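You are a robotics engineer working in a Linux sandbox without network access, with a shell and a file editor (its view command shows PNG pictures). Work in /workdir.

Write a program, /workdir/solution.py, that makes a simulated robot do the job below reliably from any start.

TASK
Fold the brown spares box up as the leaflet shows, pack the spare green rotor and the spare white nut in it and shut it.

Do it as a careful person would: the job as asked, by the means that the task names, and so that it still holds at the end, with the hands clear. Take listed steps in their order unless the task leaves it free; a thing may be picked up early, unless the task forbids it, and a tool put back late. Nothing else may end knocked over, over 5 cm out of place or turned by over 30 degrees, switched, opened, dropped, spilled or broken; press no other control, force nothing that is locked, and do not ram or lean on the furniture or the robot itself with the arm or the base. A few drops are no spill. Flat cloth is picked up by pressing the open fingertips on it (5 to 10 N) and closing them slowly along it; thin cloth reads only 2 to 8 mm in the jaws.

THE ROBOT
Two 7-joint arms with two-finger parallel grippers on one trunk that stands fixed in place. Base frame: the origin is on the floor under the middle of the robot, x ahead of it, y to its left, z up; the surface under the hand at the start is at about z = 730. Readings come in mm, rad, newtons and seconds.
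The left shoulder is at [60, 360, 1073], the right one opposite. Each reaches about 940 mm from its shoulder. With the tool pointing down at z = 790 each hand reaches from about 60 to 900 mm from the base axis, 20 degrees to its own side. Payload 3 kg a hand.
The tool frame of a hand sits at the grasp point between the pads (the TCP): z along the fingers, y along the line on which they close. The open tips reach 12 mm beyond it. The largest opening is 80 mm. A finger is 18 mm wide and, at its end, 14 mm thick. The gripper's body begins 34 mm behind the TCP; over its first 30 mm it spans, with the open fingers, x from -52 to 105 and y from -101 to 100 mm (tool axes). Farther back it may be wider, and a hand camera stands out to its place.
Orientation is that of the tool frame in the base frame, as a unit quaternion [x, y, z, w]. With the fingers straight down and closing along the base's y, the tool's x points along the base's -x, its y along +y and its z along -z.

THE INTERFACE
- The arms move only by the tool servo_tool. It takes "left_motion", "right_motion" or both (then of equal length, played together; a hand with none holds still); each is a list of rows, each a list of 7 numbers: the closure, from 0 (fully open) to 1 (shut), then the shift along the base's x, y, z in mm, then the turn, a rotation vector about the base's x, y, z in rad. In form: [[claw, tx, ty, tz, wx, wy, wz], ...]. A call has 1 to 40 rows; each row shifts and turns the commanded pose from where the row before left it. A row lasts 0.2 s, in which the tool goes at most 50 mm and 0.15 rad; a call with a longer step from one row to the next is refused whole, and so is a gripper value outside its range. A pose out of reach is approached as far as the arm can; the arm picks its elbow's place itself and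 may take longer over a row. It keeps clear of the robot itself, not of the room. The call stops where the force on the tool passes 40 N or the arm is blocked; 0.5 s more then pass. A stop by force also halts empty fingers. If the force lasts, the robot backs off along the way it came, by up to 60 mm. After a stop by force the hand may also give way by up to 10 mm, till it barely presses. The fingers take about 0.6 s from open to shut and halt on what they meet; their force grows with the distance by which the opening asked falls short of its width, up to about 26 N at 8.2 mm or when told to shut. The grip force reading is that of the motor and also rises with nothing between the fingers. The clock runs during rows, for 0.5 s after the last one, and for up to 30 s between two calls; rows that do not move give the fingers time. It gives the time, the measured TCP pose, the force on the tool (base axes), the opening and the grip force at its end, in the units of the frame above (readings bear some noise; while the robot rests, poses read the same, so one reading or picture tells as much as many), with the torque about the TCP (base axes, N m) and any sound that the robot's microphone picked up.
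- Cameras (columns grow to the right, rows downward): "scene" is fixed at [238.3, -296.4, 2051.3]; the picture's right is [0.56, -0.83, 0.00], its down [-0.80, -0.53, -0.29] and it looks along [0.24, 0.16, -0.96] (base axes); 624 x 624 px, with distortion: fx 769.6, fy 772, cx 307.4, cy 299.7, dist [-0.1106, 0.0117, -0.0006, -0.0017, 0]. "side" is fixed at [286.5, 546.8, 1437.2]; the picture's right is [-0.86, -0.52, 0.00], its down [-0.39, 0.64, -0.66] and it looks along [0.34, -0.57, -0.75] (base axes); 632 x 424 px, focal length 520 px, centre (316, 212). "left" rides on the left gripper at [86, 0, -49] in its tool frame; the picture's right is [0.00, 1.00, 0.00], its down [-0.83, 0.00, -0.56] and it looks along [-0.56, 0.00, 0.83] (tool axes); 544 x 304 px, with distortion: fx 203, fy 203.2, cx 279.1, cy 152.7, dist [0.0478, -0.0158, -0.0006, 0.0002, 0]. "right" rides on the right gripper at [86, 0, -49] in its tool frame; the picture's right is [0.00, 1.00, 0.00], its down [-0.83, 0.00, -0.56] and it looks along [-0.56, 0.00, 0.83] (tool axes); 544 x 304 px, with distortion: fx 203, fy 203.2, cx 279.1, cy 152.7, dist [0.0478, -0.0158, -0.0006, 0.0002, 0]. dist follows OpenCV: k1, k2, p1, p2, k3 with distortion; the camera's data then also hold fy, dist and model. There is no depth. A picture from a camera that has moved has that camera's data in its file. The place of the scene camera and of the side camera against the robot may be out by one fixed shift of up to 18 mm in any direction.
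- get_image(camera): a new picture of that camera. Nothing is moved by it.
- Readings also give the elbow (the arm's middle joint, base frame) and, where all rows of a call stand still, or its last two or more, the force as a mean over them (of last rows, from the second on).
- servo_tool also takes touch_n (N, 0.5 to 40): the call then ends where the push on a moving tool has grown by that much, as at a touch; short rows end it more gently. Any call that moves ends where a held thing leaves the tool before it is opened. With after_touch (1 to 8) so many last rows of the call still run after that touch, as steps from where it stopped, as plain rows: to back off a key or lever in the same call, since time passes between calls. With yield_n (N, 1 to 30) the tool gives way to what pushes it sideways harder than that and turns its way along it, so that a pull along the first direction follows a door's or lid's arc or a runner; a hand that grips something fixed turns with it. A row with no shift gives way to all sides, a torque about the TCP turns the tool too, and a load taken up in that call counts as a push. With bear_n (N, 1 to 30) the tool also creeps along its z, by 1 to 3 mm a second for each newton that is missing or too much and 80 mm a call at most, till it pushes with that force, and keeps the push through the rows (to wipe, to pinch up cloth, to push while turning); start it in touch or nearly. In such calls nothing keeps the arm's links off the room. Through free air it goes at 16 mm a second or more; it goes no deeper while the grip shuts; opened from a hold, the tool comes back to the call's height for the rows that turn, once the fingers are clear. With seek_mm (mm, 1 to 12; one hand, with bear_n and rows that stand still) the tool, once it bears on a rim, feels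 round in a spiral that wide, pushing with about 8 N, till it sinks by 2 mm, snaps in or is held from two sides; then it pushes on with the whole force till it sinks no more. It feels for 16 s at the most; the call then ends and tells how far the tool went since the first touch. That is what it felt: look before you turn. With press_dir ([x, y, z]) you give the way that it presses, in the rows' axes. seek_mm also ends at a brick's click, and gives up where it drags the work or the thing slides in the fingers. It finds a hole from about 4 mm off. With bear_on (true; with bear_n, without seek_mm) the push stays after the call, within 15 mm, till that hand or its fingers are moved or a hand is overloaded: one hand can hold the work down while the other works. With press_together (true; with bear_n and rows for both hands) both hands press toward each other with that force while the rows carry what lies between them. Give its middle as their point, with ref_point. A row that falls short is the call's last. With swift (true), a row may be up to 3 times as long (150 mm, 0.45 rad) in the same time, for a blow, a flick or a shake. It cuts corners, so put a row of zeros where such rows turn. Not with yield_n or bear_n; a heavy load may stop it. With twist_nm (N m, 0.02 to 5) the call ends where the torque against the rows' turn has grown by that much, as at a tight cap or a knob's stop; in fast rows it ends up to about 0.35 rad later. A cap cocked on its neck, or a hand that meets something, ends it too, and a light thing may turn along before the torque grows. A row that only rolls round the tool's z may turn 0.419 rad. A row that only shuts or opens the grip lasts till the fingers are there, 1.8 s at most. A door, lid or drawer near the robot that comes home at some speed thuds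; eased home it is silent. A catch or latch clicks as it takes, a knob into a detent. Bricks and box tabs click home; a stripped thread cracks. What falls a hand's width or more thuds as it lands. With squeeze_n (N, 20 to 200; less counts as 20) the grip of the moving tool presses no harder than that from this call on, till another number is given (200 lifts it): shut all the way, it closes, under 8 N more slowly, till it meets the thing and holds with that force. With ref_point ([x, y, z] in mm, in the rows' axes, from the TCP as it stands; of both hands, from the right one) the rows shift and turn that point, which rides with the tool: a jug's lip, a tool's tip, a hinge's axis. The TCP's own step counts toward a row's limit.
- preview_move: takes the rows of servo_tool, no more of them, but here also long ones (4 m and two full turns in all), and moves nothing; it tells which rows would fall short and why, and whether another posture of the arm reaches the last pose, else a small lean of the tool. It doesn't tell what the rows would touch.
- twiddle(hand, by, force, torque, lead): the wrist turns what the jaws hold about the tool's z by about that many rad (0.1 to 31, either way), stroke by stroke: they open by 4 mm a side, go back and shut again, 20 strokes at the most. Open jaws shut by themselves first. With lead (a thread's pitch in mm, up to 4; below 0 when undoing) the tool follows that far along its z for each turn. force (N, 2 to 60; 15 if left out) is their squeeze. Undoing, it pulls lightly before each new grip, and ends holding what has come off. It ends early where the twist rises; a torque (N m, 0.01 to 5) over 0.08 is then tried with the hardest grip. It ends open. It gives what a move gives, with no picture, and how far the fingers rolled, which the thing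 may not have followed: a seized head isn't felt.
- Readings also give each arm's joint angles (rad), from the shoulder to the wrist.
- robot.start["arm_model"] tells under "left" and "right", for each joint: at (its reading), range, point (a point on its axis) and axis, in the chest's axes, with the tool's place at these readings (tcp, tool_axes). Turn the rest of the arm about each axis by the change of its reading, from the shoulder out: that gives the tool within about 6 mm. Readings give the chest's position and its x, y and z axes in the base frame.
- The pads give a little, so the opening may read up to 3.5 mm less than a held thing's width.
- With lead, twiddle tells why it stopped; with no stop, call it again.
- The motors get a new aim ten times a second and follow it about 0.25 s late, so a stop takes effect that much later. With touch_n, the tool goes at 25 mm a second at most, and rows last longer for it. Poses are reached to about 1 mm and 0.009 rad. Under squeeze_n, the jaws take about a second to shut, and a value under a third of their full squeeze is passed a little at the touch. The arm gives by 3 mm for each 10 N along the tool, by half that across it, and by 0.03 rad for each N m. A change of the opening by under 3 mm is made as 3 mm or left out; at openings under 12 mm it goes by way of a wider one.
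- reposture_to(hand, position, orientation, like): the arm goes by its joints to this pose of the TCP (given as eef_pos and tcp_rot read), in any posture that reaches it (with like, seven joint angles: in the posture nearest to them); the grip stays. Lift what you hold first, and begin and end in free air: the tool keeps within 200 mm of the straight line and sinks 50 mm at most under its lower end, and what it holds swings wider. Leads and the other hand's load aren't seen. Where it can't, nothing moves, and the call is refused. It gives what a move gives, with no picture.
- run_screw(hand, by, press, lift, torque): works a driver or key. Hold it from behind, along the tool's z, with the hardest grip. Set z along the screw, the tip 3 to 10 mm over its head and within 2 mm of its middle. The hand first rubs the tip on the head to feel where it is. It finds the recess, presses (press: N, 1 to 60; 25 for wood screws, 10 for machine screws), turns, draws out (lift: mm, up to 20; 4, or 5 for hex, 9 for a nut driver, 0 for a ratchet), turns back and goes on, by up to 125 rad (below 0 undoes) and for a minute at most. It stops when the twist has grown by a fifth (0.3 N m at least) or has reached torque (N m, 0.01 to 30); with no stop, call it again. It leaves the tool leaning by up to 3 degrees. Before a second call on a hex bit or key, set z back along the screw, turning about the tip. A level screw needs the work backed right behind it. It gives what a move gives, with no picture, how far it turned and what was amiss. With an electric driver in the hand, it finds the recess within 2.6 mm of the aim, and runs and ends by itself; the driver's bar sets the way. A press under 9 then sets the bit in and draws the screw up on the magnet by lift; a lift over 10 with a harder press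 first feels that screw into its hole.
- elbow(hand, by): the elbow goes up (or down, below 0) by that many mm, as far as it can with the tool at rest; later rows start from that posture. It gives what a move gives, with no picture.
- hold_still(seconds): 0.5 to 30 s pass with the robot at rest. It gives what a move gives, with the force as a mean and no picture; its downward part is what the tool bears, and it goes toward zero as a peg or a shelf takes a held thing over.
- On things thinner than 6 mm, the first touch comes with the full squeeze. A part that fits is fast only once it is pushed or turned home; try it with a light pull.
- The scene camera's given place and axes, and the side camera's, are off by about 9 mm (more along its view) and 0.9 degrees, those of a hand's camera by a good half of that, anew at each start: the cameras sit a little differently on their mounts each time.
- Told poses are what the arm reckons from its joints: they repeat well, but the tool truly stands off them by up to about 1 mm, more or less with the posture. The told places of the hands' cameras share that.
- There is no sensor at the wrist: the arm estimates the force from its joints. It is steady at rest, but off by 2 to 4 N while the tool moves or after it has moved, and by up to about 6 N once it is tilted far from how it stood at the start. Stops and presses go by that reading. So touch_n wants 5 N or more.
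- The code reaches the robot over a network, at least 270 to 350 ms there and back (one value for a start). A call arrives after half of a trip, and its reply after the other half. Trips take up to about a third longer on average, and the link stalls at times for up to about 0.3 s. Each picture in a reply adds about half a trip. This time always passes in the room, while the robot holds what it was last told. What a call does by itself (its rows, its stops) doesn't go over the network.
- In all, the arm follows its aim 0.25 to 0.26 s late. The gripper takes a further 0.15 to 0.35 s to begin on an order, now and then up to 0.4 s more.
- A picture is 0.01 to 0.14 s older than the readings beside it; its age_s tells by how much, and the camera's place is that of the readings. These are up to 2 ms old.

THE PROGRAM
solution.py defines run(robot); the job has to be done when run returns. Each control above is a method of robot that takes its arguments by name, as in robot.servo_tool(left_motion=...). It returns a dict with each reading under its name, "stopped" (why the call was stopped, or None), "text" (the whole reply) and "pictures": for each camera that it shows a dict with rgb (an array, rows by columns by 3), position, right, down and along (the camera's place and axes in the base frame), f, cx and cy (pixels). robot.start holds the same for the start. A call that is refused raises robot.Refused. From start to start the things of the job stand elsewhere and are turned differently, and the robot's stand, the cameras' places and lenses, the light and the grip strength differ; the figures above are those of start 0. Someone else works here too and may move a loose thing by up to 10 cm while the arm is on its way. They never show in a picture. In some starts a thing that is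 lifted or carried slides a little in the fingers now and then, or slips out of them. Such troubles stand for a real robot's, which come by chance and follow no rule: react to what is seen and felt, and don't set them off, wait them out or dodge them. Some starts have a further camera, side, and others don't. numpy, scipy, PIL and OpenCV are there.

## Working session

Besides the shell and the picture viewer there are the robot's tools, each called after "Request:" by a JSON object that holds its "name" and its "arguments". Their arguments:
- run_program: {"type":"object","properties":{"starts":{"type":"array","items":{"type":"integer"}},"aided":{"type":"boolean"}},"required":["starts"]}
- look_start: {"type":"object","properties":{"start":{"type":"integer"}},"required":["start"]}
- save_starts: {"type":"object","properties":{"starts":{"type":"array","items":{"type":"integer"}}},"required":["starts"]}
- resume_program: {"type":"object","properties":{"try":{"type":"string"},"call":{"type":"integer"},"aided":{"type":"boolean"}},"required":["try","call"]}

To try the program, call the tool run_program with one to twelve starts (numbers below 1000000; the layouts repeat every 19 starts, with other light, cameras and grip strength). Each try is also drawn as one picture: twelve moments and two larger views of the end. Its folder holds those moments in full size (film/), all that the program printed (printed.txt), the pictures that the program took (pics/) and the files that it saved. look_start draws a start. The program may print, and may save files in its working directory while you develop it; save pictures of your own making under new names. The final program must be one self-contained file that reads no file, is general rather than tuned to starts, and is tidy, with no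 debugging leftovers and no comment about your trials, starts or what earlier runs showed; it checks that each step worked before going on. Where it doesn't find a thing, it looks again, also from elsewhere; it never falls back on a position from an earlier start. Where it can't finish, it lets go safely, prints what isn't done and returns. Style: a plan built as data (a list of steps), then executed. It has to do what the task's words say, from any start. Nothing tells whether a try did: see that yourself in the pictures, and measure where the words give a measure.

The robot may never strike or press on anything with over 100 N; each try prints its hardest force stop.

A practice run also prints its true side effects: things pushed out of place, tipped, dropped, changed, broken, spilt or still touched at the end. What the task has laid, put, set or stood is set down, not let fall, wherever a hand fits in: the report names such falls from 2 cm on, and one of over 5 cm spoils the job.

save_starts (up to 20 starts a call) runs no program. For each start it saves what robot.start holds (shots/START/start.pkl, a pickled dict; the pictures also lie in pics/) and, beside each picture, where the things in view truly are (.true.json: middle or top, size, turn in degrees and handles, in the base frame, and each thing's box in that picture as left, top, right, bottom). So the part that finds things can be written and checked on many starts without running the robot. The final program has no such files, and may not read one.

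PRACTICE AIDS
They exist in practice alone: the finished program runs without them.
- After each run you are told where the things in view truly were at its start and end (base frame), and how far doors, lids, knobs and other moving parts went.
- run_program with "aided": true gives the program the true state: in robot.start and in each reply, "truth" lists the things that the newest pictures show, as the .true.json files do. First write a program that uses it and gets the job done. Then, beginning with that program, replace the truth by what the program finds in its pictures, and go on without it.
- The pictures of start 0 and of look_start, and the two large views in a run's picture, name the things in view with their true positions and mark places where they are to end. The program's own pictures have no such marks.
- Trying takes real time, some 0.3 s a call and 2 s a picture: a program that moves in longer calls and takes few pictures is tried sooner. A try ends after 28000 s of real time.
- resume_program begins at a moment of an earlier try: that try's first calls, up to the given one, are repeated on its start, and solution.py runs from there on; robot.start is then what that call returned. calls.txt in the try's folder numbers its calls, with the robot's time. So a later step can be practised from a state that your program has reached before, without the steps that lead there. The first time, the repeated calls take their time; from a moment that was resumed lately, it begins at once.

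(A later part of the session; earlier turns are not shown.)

```bash
cd /workdir && ls src my && wc -l src/*.py && cat src/d_steps.py
```

```text
my:
A
C
D
E
G
L
S
T
a.png
b.png
cal.pkl
cal.py
chain.py
chroma.py
close_v1.py
close_v2.py
ds.py
gap.py
lay.py
leaf0.png
leaf1.png
leaf2.png
leaf3.png
leaf4.png
leaf5.png
leaf6.png
leaf7.png
leaf8.png
leafs.png
looks.py
o4.py
ortho.py
ortho2.py
ortho3.py
post.py
reach.py
sc0.png
sc1.png
scenes0.png
scenes1.png
scenes2.png
show.py
src_0
src_1
src_2
src_3
stiff.py
tab.py
v.png
v1.py
v2.py
v3.py
v4.py
v5.py
v6.py

src:
a_head.py
b_arms.py
c_vision.py
d_steps.py
dev.py
e_plan.py
t.py
x_aided.py
x_dev.py
  189 src/a_head.py
  165 src/b_arms.py
  242 src/c_vision.py
  481 src/d_steps.py
   66 src/dev.py
   90 src/e_plan.py
   18 src/t.py
   33 src/x_aided.py
   40 src/x_dev.py
 1324 total
# ------------------------------------------------------------------------------------- moves about the box

CRUISE = 125
STIFFNESS = 2.6


class Job:
    """The arms, the eyes and what is known about the box; poses are given in the box frame."""

    def __init__(self, robot):
        self.arms = Arms(robot)
        self.eyes = Eyes(self.arms)
        self.box = self.views = None

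    def go(self, hand, *poses, **options):
        self.go_both({hand: poses}, **options)

    def go_both(self, paths, **options):
        self.arms.play({hand: [self.box.carry(pose) for pose in poses] for hand, poses in paths.items()}, **options)

    def in_box_frame(self, pose):
        return Pose(self.box.from_base(pose.position), turn('z', -self.box.yaw) * pose.rotation, pose.opening)

    def aim(self, hand):
        return self.in_box_frame(self.arms.aim[hand])

    def felt(self, hand, at=(0, 0)):
        """Where a place on the finger tips is, by the arm's readings."""
        pose = self.in_box_frame(self.arms.pose(hand))
        return pose.position + pose.rotation.apply([*at, TIP])

    def hover(self, hand, goal, cruise=CRUISE, tuck=0):
        """Go straight up and then across, to above the goal."""
        if self.aim(hand).position[2] < cruise - 1:
            self.go(hand, raised(self.aim(hand), cruise))
        self.arms.fly(hand, self.box.carry(raised(goal, cruise)), tuck)

    def reach(self, hand, goal, cruise=CRUISE, tuck=0):
        self.hover(hand, goal, cruise, tuck)
        self.go(hand, raised(goal, cruise), raised(goal, goal.position[2] + 15), goal)

    def press(self, hand, touching, force, brace=(0, 0)):
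        """Aim ever deeper than a pose that about touches, till the hand bears down with this force; tells if it does."""
        idle = self.arms.force(hand)[2]
        inward = self.box.from_base([60, 360 * OUTWARD[hand], TABLE_Z + touching.position[2]]) - touching.position
        give = np.array([*np.multiply(brace, 0.25), -1]) + 0.3 * inward / np.linalg.norm(inward)
        depth, missing = 0.0, force
        while missing > 4 and depth < 16:
            depth += min(missing / STIFFNESS, 10)
            self.go(hand, touching._replace(position=touching.position + depth * give), step=3.5)
            missing = force - (self.arms.force(hand)[2] - idle)
        return missing < force / 2

    def pin(self, hand, point, rotation, opening=80.0, at=(0, 0), force=24.0, tuck=0, brace=(0, 0)):
        """Press the finger tips on the card and leave them there, braced against the push that is to come."""
        touching = tip(point, rotation, opening, at)
        self.reach(hand, raised(touching, touching.position[2] + 8), tuck=tuck)
        if not self.press(hand, touching, force, brace) or abs(self.felt(hand, at)[2] - point[2]) > 6:
            raise Trouble('the card is not where the hand was to hold it')

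    def lift_off(self, cruise):
        """Lift both hands and part them or, if one arm is in the other's way, take each by itself up and outward."""
        def above(hand, out, ahead=0):
            pose = raised(self.aim(hand), cruise)
            return pose._replace(position=pose.position + (ahead, out * OUTWARD[hand], 0))
        for hand in HANDS:
            if self.arms.holds(hand):
                with suppress(Trouble):
                    self.go(hand, self.aim(hand)._replace(opening=self.arms.opening(hand) + 14))
        try:
            self.go_both({'left': [above('left', 0), above('left', 80)], 'right': pause(above('right', 0), 2)})
        except Trouble:
            for hand in 2 * HANDS:
                with suppress(Trouble):
                    self.go(hand, above(hand, 25, ahead=40 * (self.arms.aim[hand].position[0] < 420)))

    def stand_back(self, cruise=CRUISE):
        """Lift both hands off and take them to where their cameras see the whole box."""
        self.lift_off(cruise)
        views = {hand: tip((max(0, nearest - self.box.x), v, 180), own(hand), 80)
                 for hand, nearest, v in (('left', 510, 300), ('right', 400, -140))}
        for hand in sorted(HANDS, key=lambda h: -OUTWARD[h] * (views[h].position - self.aim(h).position)[1]):
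            self.hover(hand, views[hand], cruise)
        self.go_both({hand: pause(views[hand], 2) for hand in HANDS})

    def pictures_from(self, places, shift):
        for hand, (x, y, z, yaw) in places.items():
            self.arms.fly(hand, Pose(np.array([x + shift[0], y + shift[1], z], float), tool(yaw), 80))
        return {hand: self.arms.picture(hand) for hand in HANDS}

    def survey(self):
        """Find the blank, from other places again if need be."""
        for shift in SURVEY_SHIFTS:
            self.box = self.eyes.calibrate([self.pictures_from(places, shift) for places in SURVEY], Box(530, 2 * shift[1], 0))
            if self.box:
                return
        raise Trouble('the flat blank is nowhere to be seen')

    def look(self, expected):
        """Stand back and fit the box to what the hands see; if that fails, look from higher up."""
        for _ in range(2):
            with suppress(Trouble):
                self.stand_back()
                break
        views = [self.eyes.view(hand) for hand in HANDS]
        for shift in (*SURVEY_SHIFTS, None):
            box = fit_box(views, self.box, expected)
            if fit_quality(views, box) > GOOD_FIT:
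                self.box, self.views = box, views
                return
            if shift:
                views = [self.eyes.view(*shot) for shot in self.pictures_from(SURVEY[1], shift).items()]
        raise Trouble('the box is nowhere to be seen')

    def find(self, spare):
        """Look for a spare from high up, from one place after another, and then from right above it."""
        def seen_from(place, middle, reach):
            self.arms.fly('right', Pose(np.array(place, float), picking(place), 80))
            return spot(self.eyes.view('right'), spare.likeness, (*middle[:2], TABLE_Z + spare.seen_at), reach)
        for place in SEARCH:
            seen = seen_from(place, (520, -130), (260, 420))
            for _ in range(3):
                if seen is None:
                    break
                above = (*seen[:2], TABLE_Z + 140)
                seen = seen_from(above, seen, (110, 110))
                if seen is not None and np.hypot(*(seen - above)[:2]) < 25:
                    return seen
        raise Trouble(f'the {spare.name} is nowhere to be seen')

    def packed(self, spare):
        seen = spot(self.views[1], spare.likeness, self.box.origin + (0, 0, spare.seen_at), (110, 110))
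        return seen is not None and np.all(abs(self.box.from_base(seen)[:2]) < 82)


SURVEY = [{'left': (470, 230, 950, 0), 'right': (500, -100, 950, 0)},
          {'left': (520, 320, 960, -90), 'right': (520, -150, 950, 90)}]
SURVEY_SHIFTS = ((0, 0), (50, 60), (30, -60))
SEARCH = ((510, -200, 960), (500, -380, 950), (440, -140, 930), (600, -60, 950))


def raised(pose, z):
    return pose._replace(position=np.array([*pose.position[:2], max(pose.position[2], z)]))


def pause(pose, rows=4):
    return [pose] * rows


class Edge:
    """The free edge of a panel, worked by a shut hand; places are (distance out from the crease, height)."""

    def __init__(self, job, hand, crease, outward, length, rotation):
        self.job, self.hand, self.length, self.rotation = job, hand, length, rotation
        self.crease, self.outward = np.array(crease, float), np.array(outward, float)
        self.floor = 0.0

    def pose(self, out, z):
        return tip((*(self.crease + out * self.outward), z), self.rotation, at=nose(self.rotation, -self.outward))

    def felt(self):
        place = self.job.felt(self.hand, nose(self.rotation, -self.outward))
        return (place[:2] - self.crease) @ self.outward, place[2]

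    def go(self, *places, **options):
        self.job.go(self.hand, *[self.pose(*place) for place in places], **options)

    def engage(self):
        """Feel the card's height, skim the table up to the edge and press on it."""
        length = self.length
        self.job.reach(self.hand, self.pose(length - 22, 9))
        self.go((length - 22, 0.5), step=3)
        skim = self.felt()[1] - CARD + 0.7
        self.floor = skim + 1.2
        self.go((length - 22, 9), (length + 6, 9), (length + 6, self.floor), step=10)
        for _ in range(3):
            error = self.felt()[1] - skim
            if abs(error) < 0.25:
                break
            self.floor -= error
            self.go((length + 6, self.floor))
        for push in (3, 5, 7, 9):
            self.go((length - push, self.floor + 0.3), step=3)
            if self.felt()[0] > length - push + 1.7:
                break
        return self.felt()[0] - length

    def pry(self, top=40):
        """Lift the flat panel by the friction on its edge, so that it stays a little raised."""
        self.crease = self.crease + self.outward * self.engage()
        length = self.length
        arc = [(length - 3.6 - 2.5 * sin(a)) * np.array([cos(a), sin(a)]) + (0, self.floor) for a in np.linspace(0, top, 8)]
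        self.go(*arc, step=10)
        self.go((length + 10, length * sin(top)), step=20)

    def sweep(self, lowest, stop, dig):
        """Get behind the raised panel at this height, push it over to this angle, the tight end slowly, and let it come back."""
        length, reach = self.length, self.length - 7

        def place(a):
            if a <= 85:
                return length * cos(a) + 1.5 * sin(a) - 3.5, max(lowest, length * sin(a) - 5.5)
            return reach * cos(a) - sin(a), 1.5 + reach * sin(a) - 1.5 * cos(a) - dig * max(0, -cos(a))
        self.go((length + 10, 30), (length + 8, lowest + 6), step=20)
        self.go((length + 6, lowest), (length, lowest), *[place(a) for a in range(10, 131, 10)], step=10)
        self.go(*[place(a) for a in np.linspace(130, stop, 5)[1:]], step=0.9)
        self.go(*[place(a) for a in np.arange(stop, 88, -15)], (15, length - 3), (15, length + 30), step=14)

    def fold(self, start, stop, dig, rotation=None):
        if start < 22:
            self.pry()
        else:
            self.job.reach(self.hand, self.pose(self.length + 10, 30))
        lowest = self.floor + 0.8 if start < 22 and not rotation else 6
        self.rotation = rotation or self.rotation
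        self.sweep(lowest, stop, dig)


# ---------------------------------------------------------------------------------------------- the steps

def near_side_hands(box):
    """The hand that reaches the near side without crossing the other arm, and the other one."""
    return HANDS if box.yaw < 8 else HANDS[::-1]


def slide(job, home):
    """Take the box by a wall that stands and move it to where it lies square and has room."""
    if job.box.angles['front wall'] > 75:
        hand, grip, wide = 'right', tip((0, -85.5, 32), tool(180)), 34
    else:
        hand = near_side_hands(job.box)[0]
        grip, wide = tip((-96.5, 20 * OUTWARD[hand], 26), own(hand)), 60
    job.reach(hand, grip._replace(opening=wide))
    job.go(hand, *pause(grip))
    if not job.arms.holds(hand):
        raise Trouble('the fingers missed the wall')
    way = [Box(*place) for place in between([(box.x, box.y, box.yaw) for box in (job.box, home)], 6)]
    job.arms.play({hand: [box.carry(grip) for box in way]}, step=15, swing=0.06)
    job.box = home
    job.go(hand, *pause(grip._replace(opening=wide)), raised(grip._replace(opening=wide), 80), step=15)


def fold_side(job, s):
    """The holder's palm must stay clear of the side that is swept over and of the one that already stands."""
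    if s == NEAR:
        worker, holder = near_side_hands(job.box)
        job.pin(holder, (55, 28 * OUTWARD[holder], CARD), own(holder, 16), at=(TIP_HALF_WIDTH, 0), brace=(s, 0))
    else:
        worker = 'right'
        job.pin('left', (-76, 30, CARD), tool(), brace=(s, 0))
    edge = Edge(job, worker, (96.5 * s, 45 * OUTWARD[worker]), (s, 0), 48.5, own(worker, 12))
    edge.fold(job.box.angles[f'{END[s]} side'], 176, dig=2)


EAR_SWING = [(128, 82), (126, 118), (112, 130), (95, 130), (78, 124), (64, 113), (55, 99), (52, 73), (58, 55), (68, 50), (77, 50)]


def turn_ears(job, where, enough=80):
    """Push each ear right round with the shut fingers, along a level way, so that it comes back to square."""
    (worker, holder), toward = (HANDS, 1) if where == 'back' else (HANDS[::-1], -1)

    def pose(u, v, z=35):
        return tip((s * u, toward * v, z), own(worker))
    if job.box.angles['front wall'] > 75:
        job.pin(holder, (0, -86, 51), own(holder, 10), force=15)
    else:
        job.pin(holder, (0, -toward * 124, CARD), own(holder), 60, force=17)
    for s in (NEAR, FAR):
        if job.box.angles[f'{END[s]} {where} ear'] < enough:
            job.reach(worker, pose(*EAR_SWING[0]))
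            job.go(worker, *[pose(*place) for place in EAR_SWING[1:]], step=12)
            job.go(worker, *[pose(*place) for place in EAR_SWING[-2:5:-1]], pose(58, 125), pose(60, 132, 90), step=15)


ROLL_U = 50


def astride(v, z, opening=44, face='inner', lean=0):
    """The jaws across the front wall; the place is that of a face of the finger on the lid's side, or of the other one."""
    side = np.sign(nose(tool(180), (0, 1))[1])
    offset = {'outer': opening / 2 + FINGER, 'inner': opening / 2, 'other': -opening / 2}[face]
    return tip((ROLL_U, v, z), tool(180, lean), opening, (0, side * offset))


def behind(wall, top, inner, below=5, back=0, opening=44):
    """The back of a finger on the inner wall, so far below its edge."""
    steep = wall + top + inner < 90
    place = front_chain(wall, top, inner, 49.5) - (0, below) if steep else front_chain(wall, top, inner, 49.5 - below)
    return astride(*(place + 2 * np.array([cos(wall), -sin(wall)]) - (back, 0)), opening, 'outer')


def lift_inner_wall(job):
    """Raise the flat strip by the friction on its edge, get a finger under it and bend it up; tells the folds it keeps."""
    edge = Edge(job, 'right', (0, -89), (0, -1), 105, tool(180))
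    found = edge.engage() + 105
    edge.go(*[(found - push, edge.floor + z) for push, z in ((5.5, 0), (5.5, 6), (5.5, 13), (6.5, 26), (12, 42), (19, 54))],
            step=10)
    edge.go((111, 54), (111, 8), step=15)
    start = astride(-200, 3, face='outer')
    job.go('right', start._replace(opening=0), *pause(start), step=15)
    job.go('right', *[astride(v, z, face='outer') for v, z in ((-189, edge.floor + 0.6), (-188, 9), (-186, 19))], step=6)
    job.go('right', *[behind(*folds) for folds in ((15, 12, 10), (21, 19, 14), (26, 32, 14), (24, 48, 14))], step=10)
    return 6, 22


def crease_front_wall(job, wall, top):
    """Push the inner wall upright, take it by its edge and lead the front wall up; tells the folds they keep."""
    v, z = front_chain(wall, top, 0, 49.5)
    way = [(v, max(z - 12, 12))] + [place for place in ((-176, 40), (-160, 53), (-137, 60)) if place[0] > v + 8]
    job.reach('right', astride(v - 16, way[0][1], 60, 'other'))
    job.go('right', *[astride(*place, 60, 'other') for place in way], step=10)
    job.go('right', *[astride(*way[-1], opening, 'other') for opening in (50, 40, 30, 20, 12)])
    arc = [astride(-90 - 48 * cos(a), 60 + 48 * (sin(a) - sin(20)) + 4 * (a > 20), 0) for a in range(20, 71, 10)]
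    job.go('right', *pause(arc[0]), *arc, step=4, squeeze_n=20)
    job.go('right', *pause(arc[-1]._replace(opening=44)))
    return 28, 27


def push_front_wall_over(job, wall, top):
    """Push the wall up against the sides and the inner wall over, and walk that finger out to its edge."""
    rise = between([(wall, top, 0, 14), (90, min(top + 10, 78), 8, 16)], 4)
    over = between([rise[-1], (90, 79, 12, 7)], 3)
    job.reach('right', behind(wall, top, 0, 14, back=25, opening=64))
    job.go('right', *[behind(*place, opening=64) for place in ((wall, top, 0, 14), *rise, *over)], step=8)
    job.go('right', astride(-47, 44, 62), astride(-43, 36, 57), step=4)


def gather_front_wall(job):
    """Stand a wall that is creased all through up again, and come down on the inner wall."""
    job.reach('right', astride(-142, 24, 80, 'other', lean=30))
    job.go('right', astride(-115, 27, 80, 'other', lean=30), astride(-93, 42, 80, 'other', lean=30), step=8)
    job.go('right', *[astride(-93, 42, opening, 'other', lean=30) for opening in (70, 60, 52, 52)])
    job.go('right', astride(-95, 34, 51, 'other'), step=6)


def lock_front_wall(job):
    """A pinch brings the tabs to their slots, one finger keeps them there, and the palm pushes them in till they click."""
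    pinched, loose = (tip((ROLL_U, -85.5, 8), tool(180), opening) for opening in (0, 22))
    job.go('right', astride(-46, 29, 50), astride(-50, 22, 42), step=4, restarts=4)
    job.go('right', *[astride(*place) for place in ((-53, 15, 39), (-56, 10, 36), (-61, 6, 30), (-68, 6.5, 22), (-75, 7.5, 13))],
           step=3, restarts=4)
    for squeeze in (2.6, 3.5, 1.8):
        job.go('right', *pause(pinched))
        if not job.arms.holds('right'):
            raise Trouble('the fingers missed the wall')
        outside = job.felt('right')[1] - job.arms.opening('right') / 2
        job.press('right', pinched, 27)
        bearing = job.aim('right')._replace(opening=loose.opening)
        job.go('right', *[raised(bearing, bearing.position[2] + rise) for rise in (1, 1.2, 1.4, 1.6)])
        against = astride(outside + 3 * CARD - squeeze, 8, loose.opening)
        job.go('right', loose, against, step=3)
        job.press('right', against, 32)
        job.go('right', against, loose, step=5)
        if job.arms.clicks:
            return


def roll_front_wall(job):
    """Roll the front wall over the ears, from however far it is creased by now."""
    job.pin('left', (-17, 120, CARD), tool(), force=23, brace=(0, -1))
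    wall, top = job.box.angles['front wall'], job.box.angles['wall top'] + job.box.angles['inner wall']
    if wall + top < 22:
        wall, top = lift_inner_wall(job)
    if wall < 20:
        wall, top = crease_front_wall(job, wall, top)
    try:
        if wall > 38 and top > 72:
            gather_front_wall(job)
        else:
            push_front_wall_over(job, wall, top)
        lock_front_wall(job)
    finally:
        wide = job.aim('right')._replace(opening=78)
        job.go('right', *pause(wide), raised(wide, CRUISE), step=20)


def fold_wing(job, s):
    job.pin('right', (-15 * s, 170, CARD), own('right', 18), 70, at=(TIP_HALF_WIDTH, 0), brace=(s, 0))
    edge = Edge(job, 'left', (92 * s, 268), (s, 0), 41, own('left', 12))
    edge.fold(job.box.angles[f'{END[s]} wing'], 172, dig=4)


def fold_flap(job):
    job.pin('right', (0, 170, CARD), own('right', 18), 70, at=(TIP_HALF_WIDTH, 0), brace=(0, 1))
    edge = Edge(job, 'left', (0, 305.6), (0, 1), 40.4, tool())
    edge.fold(job.box.angles['flap'], 140, dig=2, rotation=own('left', 12))


def raise_back_wall(job):
    """Lead the lid up by its flap, held taut so that the back wall's crease takes the fold."""
    def pose(wall, lid, lean, opening=0.0, back=0.0):
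        return tip((-10, *lid_chain(wall, lid, 168.6)), tool(0, lean), opening, depth=26 + back)

    def lead(*way):
        job.go('left', *[pose(*folds) for folds in between(way, 4)], step=12, squeeze_n=20)

    def let_go(folds):
        job.go('left', *pause(pose(*folds, 56)), pose(*folds, 56, 60), step=15)

    job.pin('right', (-96.5, -55, 49.5), own('right', 30), 0, at=(TIP_HALF_WIDTH, FINGER / 2), force=22)
    start, trial, top, rest = (job.box.angles['back wall'], job.box.angles['lid'], 0), (28, 20, 24), (82, 14, 43), (36, 12, 28)
    job.reach('left', pose(*start, 56), 170)
    job.go('left', *pause(pose(*start)), squeeze_n=20)
    idle = job.arms.force('left')
    lead(start, (10, 18, 10), trial)
    if np.linalg.norm(job.arms.force('left') - idle) > 10:
        lead(trial, (2, 12, 5))
        let_go((2, 12, 5))
        job.look({'lid': 8})
        turn_ears(job, 'back', enough=180)
        raise Trouble('a back ear was in the way')
    lead(trial, (55, 20, 37), top)
    lead(top, (58, 14, 35), rest)
    let_go(rest)


Spare = namedtuple('Spare', 'name likeness seen_at width height grip place')
ROTOR = Spare('rotor', rotor_likeness, 26, 32, 24, 11, (-27, 0))
NUT = Spare('nut', nut_likeness, 15, 28, 18, 11, (56, 0))


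def picking(place):
    """The hand's turn over the tray: the farther to the right, the more its short side is that way."""
    return tool(np.interp(place[1], (-440, -250), (-90, -20)))


def pack(job, spare):
    """Feel for the spare's top, take it by its sides and set it down in the box."""
    seen = job.find(spare)
    hand, found, wide = 'right', job.box.from_base(seen), spare.width + 22

    def pose(z, opening=0.0):
        return tip((*found[:2], z), turn('z', -job.box.yaw) * picking(seen), opening)

    def inside(z):
        return tip((*spare.place, z), tool(-20))
    job.reach(hand, pose(spare.height + 18))
    if not job.arms.touch(hand, 22):
        raise Trouble(f'the {spare.name} is not where it was seen')
    top = job.felt(hand)[2]
    job.go(hand, pose(top + 8), pose(top + 8, wide), pose(top - spare.grip, wide), step=8)
    job.go(hand, *pause(pose(top - spare.grip), 3), squeeze_n=20)
    if abs(job.arms.opening(hand) - spare.width) > 10:
        raise Trouble(f'the fingers missed the {spare.name}')
    down = CARD + spare.height - spare.grip
    try:
        job.go(hand, pose(down + 62), inside(down + 62), inside(down + 12), step=20, squeeze_n=20)
    finally:
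        if job.arms.holds(hand):
            job.arms.touch(hand, 78)
    loose = job.aim(hand)._replace(opening=spare.width + 10)
    job.go(hand, loose, raised(loose, 80), step=15)


def shut_lid(job):
    """Push the lid over from behind with one hand while the other holds the box and then tucks the flap in."""
    slant = own('right', 25)

    def pusher(wall, lid, along, off=CARD / 2):
        rotation = own('left', np.interp(wall + lid, (115, 150), (40, 18)))
        corner = TIP_HALF_WIDTH * abs(rotation.apply([1, 0, 0]) @ (0, sin(wall + lid), -cos(wall + lid)))
        return tip((30, *lid_chain(wall, lid, along, off + corner)), rotation)

    def tucker(v, z):
        return tip((-15, v, z), slant, 60, at=(-TIP_HALF_WIDTH, 0))

    job.pin('right', (-15, -86, 51), slant, 60, at=(TIP_HALF_WIDTH, 0), force=20, tuck=30)
    wall, lid = job.box.angles['back wall'], job.box.angles['lid']
    job.go('left', tip((0, 340, 200), own('left', 20)), pusher(wall, lid, 195, 30), pusher(wall, lid, 150, 22))
    way = [(35, 20, 145), (50, 25, 138), (65, 30, 130), (80, 33, 125), (88, 35, 125)]
    way = [(wall, lid, 150)] + [place for place in way if sum(place[:2]) > min(wall + lid + 10, 120)]
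    job.go('left', *[pusher(*p) for p in between(way, 3)], step=14)
    job.go('right', tucker(-78, 68), tucker(-130, 76), step=10)
    job.go('left', *[pusher(90, a, 115) for a in (41, 45, 51, 55, 61, 65, 68, 72)], step=10)
    job.go('right', tucker(-74, 74), step=8)
    job.go_both({'left': [pusher(90, 76, 115), pusher(90, 80, 115)], 'right': [tucker(-74, 65), tucker(-77, 62)]}, step=5)
    job.go('right', tucker(-108, 70), tucker(-115, 90), step=10)
    job.go('left', *[pusher(90, a, 115) for a in (84, 87, 90, 92)], step=5)
    job.go('left', raised(job.aim('left'), 90), step=5)
```

```bash
cd /workdir && cat src/a_head.py src/b_arms.py
```

```text
"""Fold the brown spares box, pack the rotor and the nut in it and shut it.

One hand pins the card while the other lifts a panel and bends it well past its place, so that it springs back
to about where it belongs. After every step both hand cameras look at the box, and a hinged model of the blank
is fitted to its outline: that gives the pose for the next step and tells whether the last one worked.

Box frame (mm): origin on the table under the middle of the base, u away from the robot, v toward the lid, z up.
Angles are in degrees; a panel that lies flat with its parent is at 0.
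"""
import re
from collections import namedtuple
from contextlib import suppress
from functools import partial

import cv2
import numpy as np
from scipy.optimize import least_squares
from scipy.spatial.transform import Rotation

HANDS = ('left', 'right')
OUTWARD = {'left': 1, 'right': -1}
FAR, NEAR = 1, -1
END = {FAR: 'far', NEAR: 'near'}
TABLE_Z = 730.0
TIP, TIP_HALF_WIDTH, FINGER = 11.7, 9.0, 14.0
CARD = 3.0


class Trouble(Exception):
    """A step can't go on as planned."""


def sin(degrees):
    return np.sin(np.radians(degrees))


def cos(degrees):
    return np.cos(np.radians(degrees))


def turn(axis, degrees):
    return Rotation.from_euler(axis, degrees, degrees=True)


def between(corners, parts):
    """The corners of a path with each leg cut into so many parts, without the first corner."""
    return [point for a, b in zip(corners, corners[1:]) for point in np.linspace(a, b, parts + 1)[1:]]


# ---------------------------------------------------------------------------------------------- the blank

Panel = namedtuple('Panel', 'parent hinge outward outline')


def blank_panels():
    """The die cut, parents before their children."""
    def strip(half, start, end):
        return [(-half, start), (half, start), (half, end), (-half, end)]

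    panels = {
        'base': Panel(None, (0, 0), (1, 0), strip(96.5, -89, 89)),
        'front wall': Panel('base', (0, -89), (0, -1), strip(97.5, -89, -137)),
        'wall top': Panel('front wall', (0, -137), (0, -1), strip(96, -137, -144)),
        'inner wall': Panel('wall top', (0, -144), (0, -1), strip(94, -144, -191)),
        'back wall': Panel('base', (0, 89), (0, 1), strip(97, 89, 137)),
        'lid': Panel('back wall', (0, 137), (0, 1), strip(92, 137, 305.6)),
        'flap': Panel('lid', (0, 305.6), (0, 1), [(-88, 305.6), (88, 305.6), (76, 346), (-76, 346)]),
    }
    for s, end in END.items():
        for name, parent, hinge, outward, outline in (
                ('side', 'base', (96.5, 0), (s, 0), [(96.5, -86), (145, -86), (145, 86), (96.5, 86)]),
                ('front ear', f'{end} side', (120, -86), (0, -1),
                 [(99.5, -86), (99.5, -146.5), (132, -146.5), (143, -127), (143, -86)]),
                ('back ear', f'{end} side', (120, 86), (0, 1), [(99.5, 86), (143, 86), (143, 141.5), (99.5, 141.5)]),
                ('wing', 'lid', (92, 220), (s, 0),
                 [(92, 143), (108, 151), (124, 168), (133, 188), (133, 283), (92, 298)])):
            panels[f'{end} {name}'] = Panel(parent, (s * hinge[0], hinge[1]), outward, [(s * u, v) for u, v in outline])
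    return panels


def covers(panel, points):
    """Which of these points of the flat blank lie on the panel."""
    corners = np.array(panel.outline, float)
    sides, offsets = np.roll(corners, -1, 0) - corners, points[:, None, :2] - corners
    hands = np.sign(sides[:, 0] * offsets[..., 1] - sides[:, 1] * offsets[..., 0])
    return np.abs(hands.sum(1)) == len(corners)


def blank_rim(spacing=9):
    """Points round each panel: the panel's number, the place, the way along and out, and the fold it lies on, if any."""
    rim = []
    for number, (name, panel) in enumerate(PANELS.items()):
        corners = np.array([(u, v, 0) for u, v in panel.outline], float)
        for start, stop in zip(corners, np.roll(corners, -1, 0)):
            length = np.linalg.norm(stop - start)
            along, count = (stop - start) / length, int(length / spacing)
            out = np.cross(along, (0, 0, 1))
            out *= np.sign(out @ (start - corners.mean(0)))
            for share in (np.arange(count) + 0.5) / max(count, 1):
                point = start + share * (stop - start)
                beyond = [other for other in PANELS.values() if covers(other, (point + out)[None])[0]]
                if not any(other.parent == name for other in beyond):
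                    rim.append((number, point, along, out, bool(beyond)))
    return Rim(*map(np.array, zip(*rim)))


Rim = namedtuple('Rim', 'panel point along out crease')
PANELS = blank_panels()
HINGES = [name for name in PANELS if name != 'base']
RIM = blank_rim()


class Box:
    """Where the box stands and how far each panel is folded."""

    def __init__(self, x, y, yaw, angles=None):
        self.x, self.y, self.yaw = x, y, yaw
        self.angles = {**dict.fromkeys(HINGES, 0.0), **(angles or {})}

    @property
    def origin(self):
        return np.array([self.x, self.y, TABLE_Z])

    def to_base(self, points):
        return self.origin + turn('z', self.yaw).apply(points)

    def from_base(self, points):
        return turn('z', -self.yaw).apply(np.asarray(points) - self.origin)

    def carry(self, pose):
        """A hand's pose in the box frame, told in the base frame."""
        return pose._replace(position=self.to_base(pose.position), rotation=turn('z', self.yaw) * pose.rotation)

    def moved(self, dx, dy, dyaw):
        return Box(self.x + dx, self.y + dy, self.yaw + dyaw, self.angles)

    def folded(self, angles):
        return Box(self.x, self.y, self.yaw, {**self.angles, **angles})

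    def possible(self, name):
        return (-60 if name.endswith('ear') else -14) < self.angles[name] < 125

    def frames(self):
        """For each panel, the turn and the shift that take its points on the flat blank to the base frame."""
        axes = [np.radians(self.angles[name]) * np.array([PANELS[name].outward[1], -PANELS[name].outward[0], 0])
                for name in HINGES]
        frames = {'base': (turn('z', self.yaw).as_matrix(), self.origin + (0, 0, CARD / 2))}
        for name, fold in zip(HINGES, Rotation.from_rotvec(axes).as_matrix()):
            (spin, shift), hinge = frames[PANELS[name].parent], np.array([*PANELS[name].hinge, 0])
            frames[name] = spin @ fold, shift + spin @ (hinge - fold @ hinge)
        return [np.array(part) for part in zip(*frames.values())]

    def place(self, points, eye=None):
        """Where points of the flat blank, one for each of the rim's, are now; with an eye, on the face that it sees."""
        spins, shifts = (part[RIM.panel] for part in self.frames())
        placed = np.einsum('nij,nj->ni', spins, points) + shifts
        if eye is not None:
            placed += CARD / 2 * spins[..., 2] * np.sign(np.sum(spins[..., 2] * (eye - placed), 1))[:, None]
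        return placed

    def shows(self, eye):
        """How much each point of the rim counts as an edge for this eye: none if hidden, half if its panel is edge-on."""
        points = self.place(RIM.point)
        shown = 1.0 * (~RIM.crease | (np.array([0, *self.angles.values()])[RIM.panel] > 45))
        for number, (panel, spin, shift) in enumerate(zip(PANELS.values(), *self.frames())):
            source, targets = (eye - shift) @ spin, (points - shift) @ spin
            behind = np.flatnonzero(targets[:, 2] * np.sign(source[2]) < -2.5)
            share = source[2] / (source[2] - targets[behind, 2:])
            shown[behind[covers(panel, source + share * (targets[behind] - source))]] = 0
            shown[RIM.panel == number] *= np.clip(abs(source[2]) / 40, 0.5, 1)
        return shown


def front_chain(wall, top, inner, along):
    """(v, z) on the outer face of the inner wall, so far along it, for these three folds."""
    point, heading = np.array([-89, CARD / 2]), 0
    for fold, length in ((wall, 48), (top, 7), (inner, along)):
        heading += fold
        point = point + length * np.array([-cos(heading), sin(heading)])
    return point - CARD / 2 * np.array([sin(heading), cos(heading)])


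def lid_chain(wall, lid, along, off=0.0):
    """(v, z) so far along the lid and so far off its middle plane to the outside."""
    heading = wall + lid
    return np.array([89 + 48 * cos(wall) + along * cos(heading) + off * sin(heading),
                     CARD / 2 + 48 * sin(wall) + along * sin(heading) - off * cos(heading)])


# ----------------------------------------------------------------------------------------------- the arms

Pose = namedtuple('Pose', 'position rotation opening')


def tool(yaw=0, lean=0):
    """Fingers down. At yaw 0 the camera is toward the robot; a lean swings the tips toward +v."""
    return turn('x', lean) * turn('z', yaw) * turn('y', 180)


def own(hand, lean=0):
    """Jaws along u, with the camera, and the lean if any, to the hand's own side."""
    return tool(-90 * OUTWARD[hand], -OUTWARD[hand] * lean)


def tip(point, rotation, opening=0.0, at=(0, 0), depth=TIP):
    """The pose that puts a place on the finger tips (x and y in the tool frame) at this point."""
    return Pose(np.array(point, float) - rotation.apply([*at, depth]), rotation, opening)


def nose(rotation, heading, opening=0.0):
    """The place on the finger tips that comes first along a level heading."""
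    x, y, _ = rotation.inv().apply([*heading, 0])
    return (np.sign(x) * TIP_HALF_WIDTH, 0) if abs(x) > abs(y) else (0, np.sign(y) * (FINGER + opening / 2))


def posture(start, hand, pose, elbow_out):
    """Joint angles that reach a pose with the elbow swung outward, but no farther from the middle than given."""
    model = {key: np.array(value, float) for key, value in start['arm_model'][hand].items()
             if key in ('at', 'range', 'point', 'axis', 'tcp', 'tool_axes')}
    easy = np.radians(EASY_JOINTS[hand])
    axes = model['axis'] / np.linalg.norm(model['axis'], axis=1, keepdims=True)

    def misfit(joints):
        spin, shift = np.eye(3), np.array(start['chest position'], float)
        for index, joint in enumerate(Rotation.from_rotvec(axes * (joints - model['at'])[:, None]).as_matrix()):
            point = model['point'][index]
            shift, spin = shift + spin @ (point - joint @ point), spin @ joint
            if index == 3:
                rise = -OUTWARD[hand] * (spin @ axes[3])[2]
                excess = max(0, OUTWARD[hand] * (shift + spin @ point)[1] - elbow_out)
        twist = pose.rotation.inv() * Rotation.from_matrix(spin @ model['tool_axes'].T)
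        return [*(shift + spin @ model['tcp'] - pose.position), *(300 * twist.as_rotvec()),
                30 * (rise - sin(SPLAY)), excess, *(3 * (joints - easy)[[0, 2]])]
    low, high = model['range'].T.copy()
    low[2] = -0.4
    guesses = [[*easy[:6], roll] for roll in (-1, 1.5)]
    return min((least_squares(misfit, guess, bounds=(low + 0.05, high - 0.05)) for guess in guesses),
               key=lambda fit: round(fit.cost)).x


EASY_JOINTS = {'left': (-60, 30, 70, 140, -45, 35, -50), 'right': (10, 22, 15, 132, -8, 32, -60)}
SPLAY = 30
ELBOW_OUT = {'left': 520, 'right': 385}


class Arms:
    """Plays paths of poses in the base frame and keeps the newest readings."""

    def __init__(self, robot):
        self.robot = robot
        self.reading = robot.start
        self.aim = {hand: self.pose(hand) for hand in HANDS}
        self.clicks = 0

    def pose(self, hand):
        return Pose(np.array(self.reading[f'{hand}_eef_pos'], float),
                    Rotation.from_quat(self.reading[f'{hand}_tcp_rot']), self.opening(hand))

    def opening(self, hand):
        return float(np.clip(self.reading[f'{hand}_gripper_width'], 0, 80))

    def holds(self, hand):
        return self.opening(hand) > self.aim[hand].opening + 1.5

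    def force(self, hand):
        return np.array(self.reading[f'{hand}_force'], float)

    def play(self, paths, step=45.0, swing=0.13, restarts=2, **options):
        """Move along the paths (of equal length) in rows of at most so many mm and rad."""
        stations = self.stations(paths, step, swing)
        while stations:
            batch = stations[:40]
            rows = {f'{hand}_motion': self.rows(self.aim[hand], [s[hand] for s in batch]) for hand in paths}
            self.take(self.robot.servo_tool(**rows, **options))
            stopped = self.reading['stopped']
            if stopped:
                row = re.search(r'row (\d+)', stopped)
                reached = min(int(row.group(1)), len(batch)) - 1 if row else len(batch) - 1
                self.aim.update(batch[reached])
                self.recover(paths, restarts, 'squeeze_n' not in options if 'left the tool' in stopped else step <= 12)
                rest = {hand: [station[hand] for station in stations[reached:]] for hand in paths}
                return self.play(rest, step, swing, restarts - 1, **options)
            self.aim.update(batch[-1])
            if 'out of reach' in self.reading['text']:
                self.settle(paths)
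                raise Trouble('a pose is out of reach')
            stations = stations[40:]

    def touch(self, hand, depth):
        """Sink slowly by at most so many mm; tells whether the hand met something."""
        self.take(self.robot.servo_tool(**{f'{hand}_motion': [[1 - self.aim[hand].opening / 80, 0, 0, -2, 0, 0, 0]]
                                           * round(depth / 2)}, touch_n=6))
        self.settle(HANDS)
        return bool(self.reading['stopped'])

    def settle(self, hands):
        for hand in hands:
            self.aim[hand] = self.pose(hand)._replace(opening=self.aim[hand].opening)

    def recover(self, moving, restarts, harmless=False):
        """A stop eases both hands: press the holding one down again if the move is worth another try."""
        stopped = self.reading['stopped']
        held = {hand: [self.aim[hand]] for hand in HANDS if hand not in moving}
        self.settle(HANDS)
        if not restarts or not (harmless or any(f'({hand} hand)' in stopped for hand in held)):
            raise Trouble(stopped)
        if held:
            self.play(held, step=4, restarts=0)

    def stations(self, paths, step, swing):
        """Cut the paths into rows; each station holds the poses at the end of one row."""
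        stations, last = [], {hand: self.aim[hand] for hand in paths}
        for poses in zip(*paths.values()):
            goal = dict(zip(paths, poses))
            legs = {hand: self.leg(last[hand], goal[hand]) for hand in paths}
            parts = max(max(np.linalg.norm(shift) / step, np.linalg.norm(spin) / swing) for shift, spin in legs.values())
            parts = max(1, int(np.ceil(parts - 1e-6)))
            for share in np.arange(1, parts + 1) / parts:
                stations.append({hand: Pose(last[hand].position + share * shift,
                                            Rotation.from_rotvec(share * spin) * last[hand].rotation, goal[hand].opening)
                                 for hand, (shift, spin) in legs.items()})
            last = goal
        return stations

    @staticmethod
    def leg(start, goal):
        return goal.position - start.position, (goal.rotation * start.rotation.inv()).as_rotvec()

    def rows(self, start, poses):
        return [[float(1 - goal.opening / 80), *map(float, np.concatenate(self.leg(last, goal)))]
                for last, goal in zip([start] + poses, poses)]

    def take(self, reading):
        self.reading = reading
        self.clicks += ''.join(re.findall(r'heard:.*', reading['text'])).count('click')

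    def fly(self, hand, pose, tuck=0, restarts=2):
        """Go through free air, if possible by the joints, which keeps the elbows off each other and off the walls."""
        pose = pose._replace(opening=self.aim[hand].opening)
        joints = posture(self.robot.start, hand, pose, ELBOW_OUT[hand] - tuck)
        try:
            self.take(self.robot.reposture_to(hand=hand, position=pose.position.tolist(),
                                              orientation=pose.rotation.as_quat().tolist(), like=joints.tolist()))
        except self.robot.Refused:
            return self.play({hand: [pose]})
        if self.reading['stopped']:
            self.recover([hand], restarts)
            return self.fly(hand, pose, tuck, restarts - 1)
        self.aim[hand] = pose

    def picture(self, camera):
        return self.robot.get_image(camera=camera)['pictures'][camera]
```

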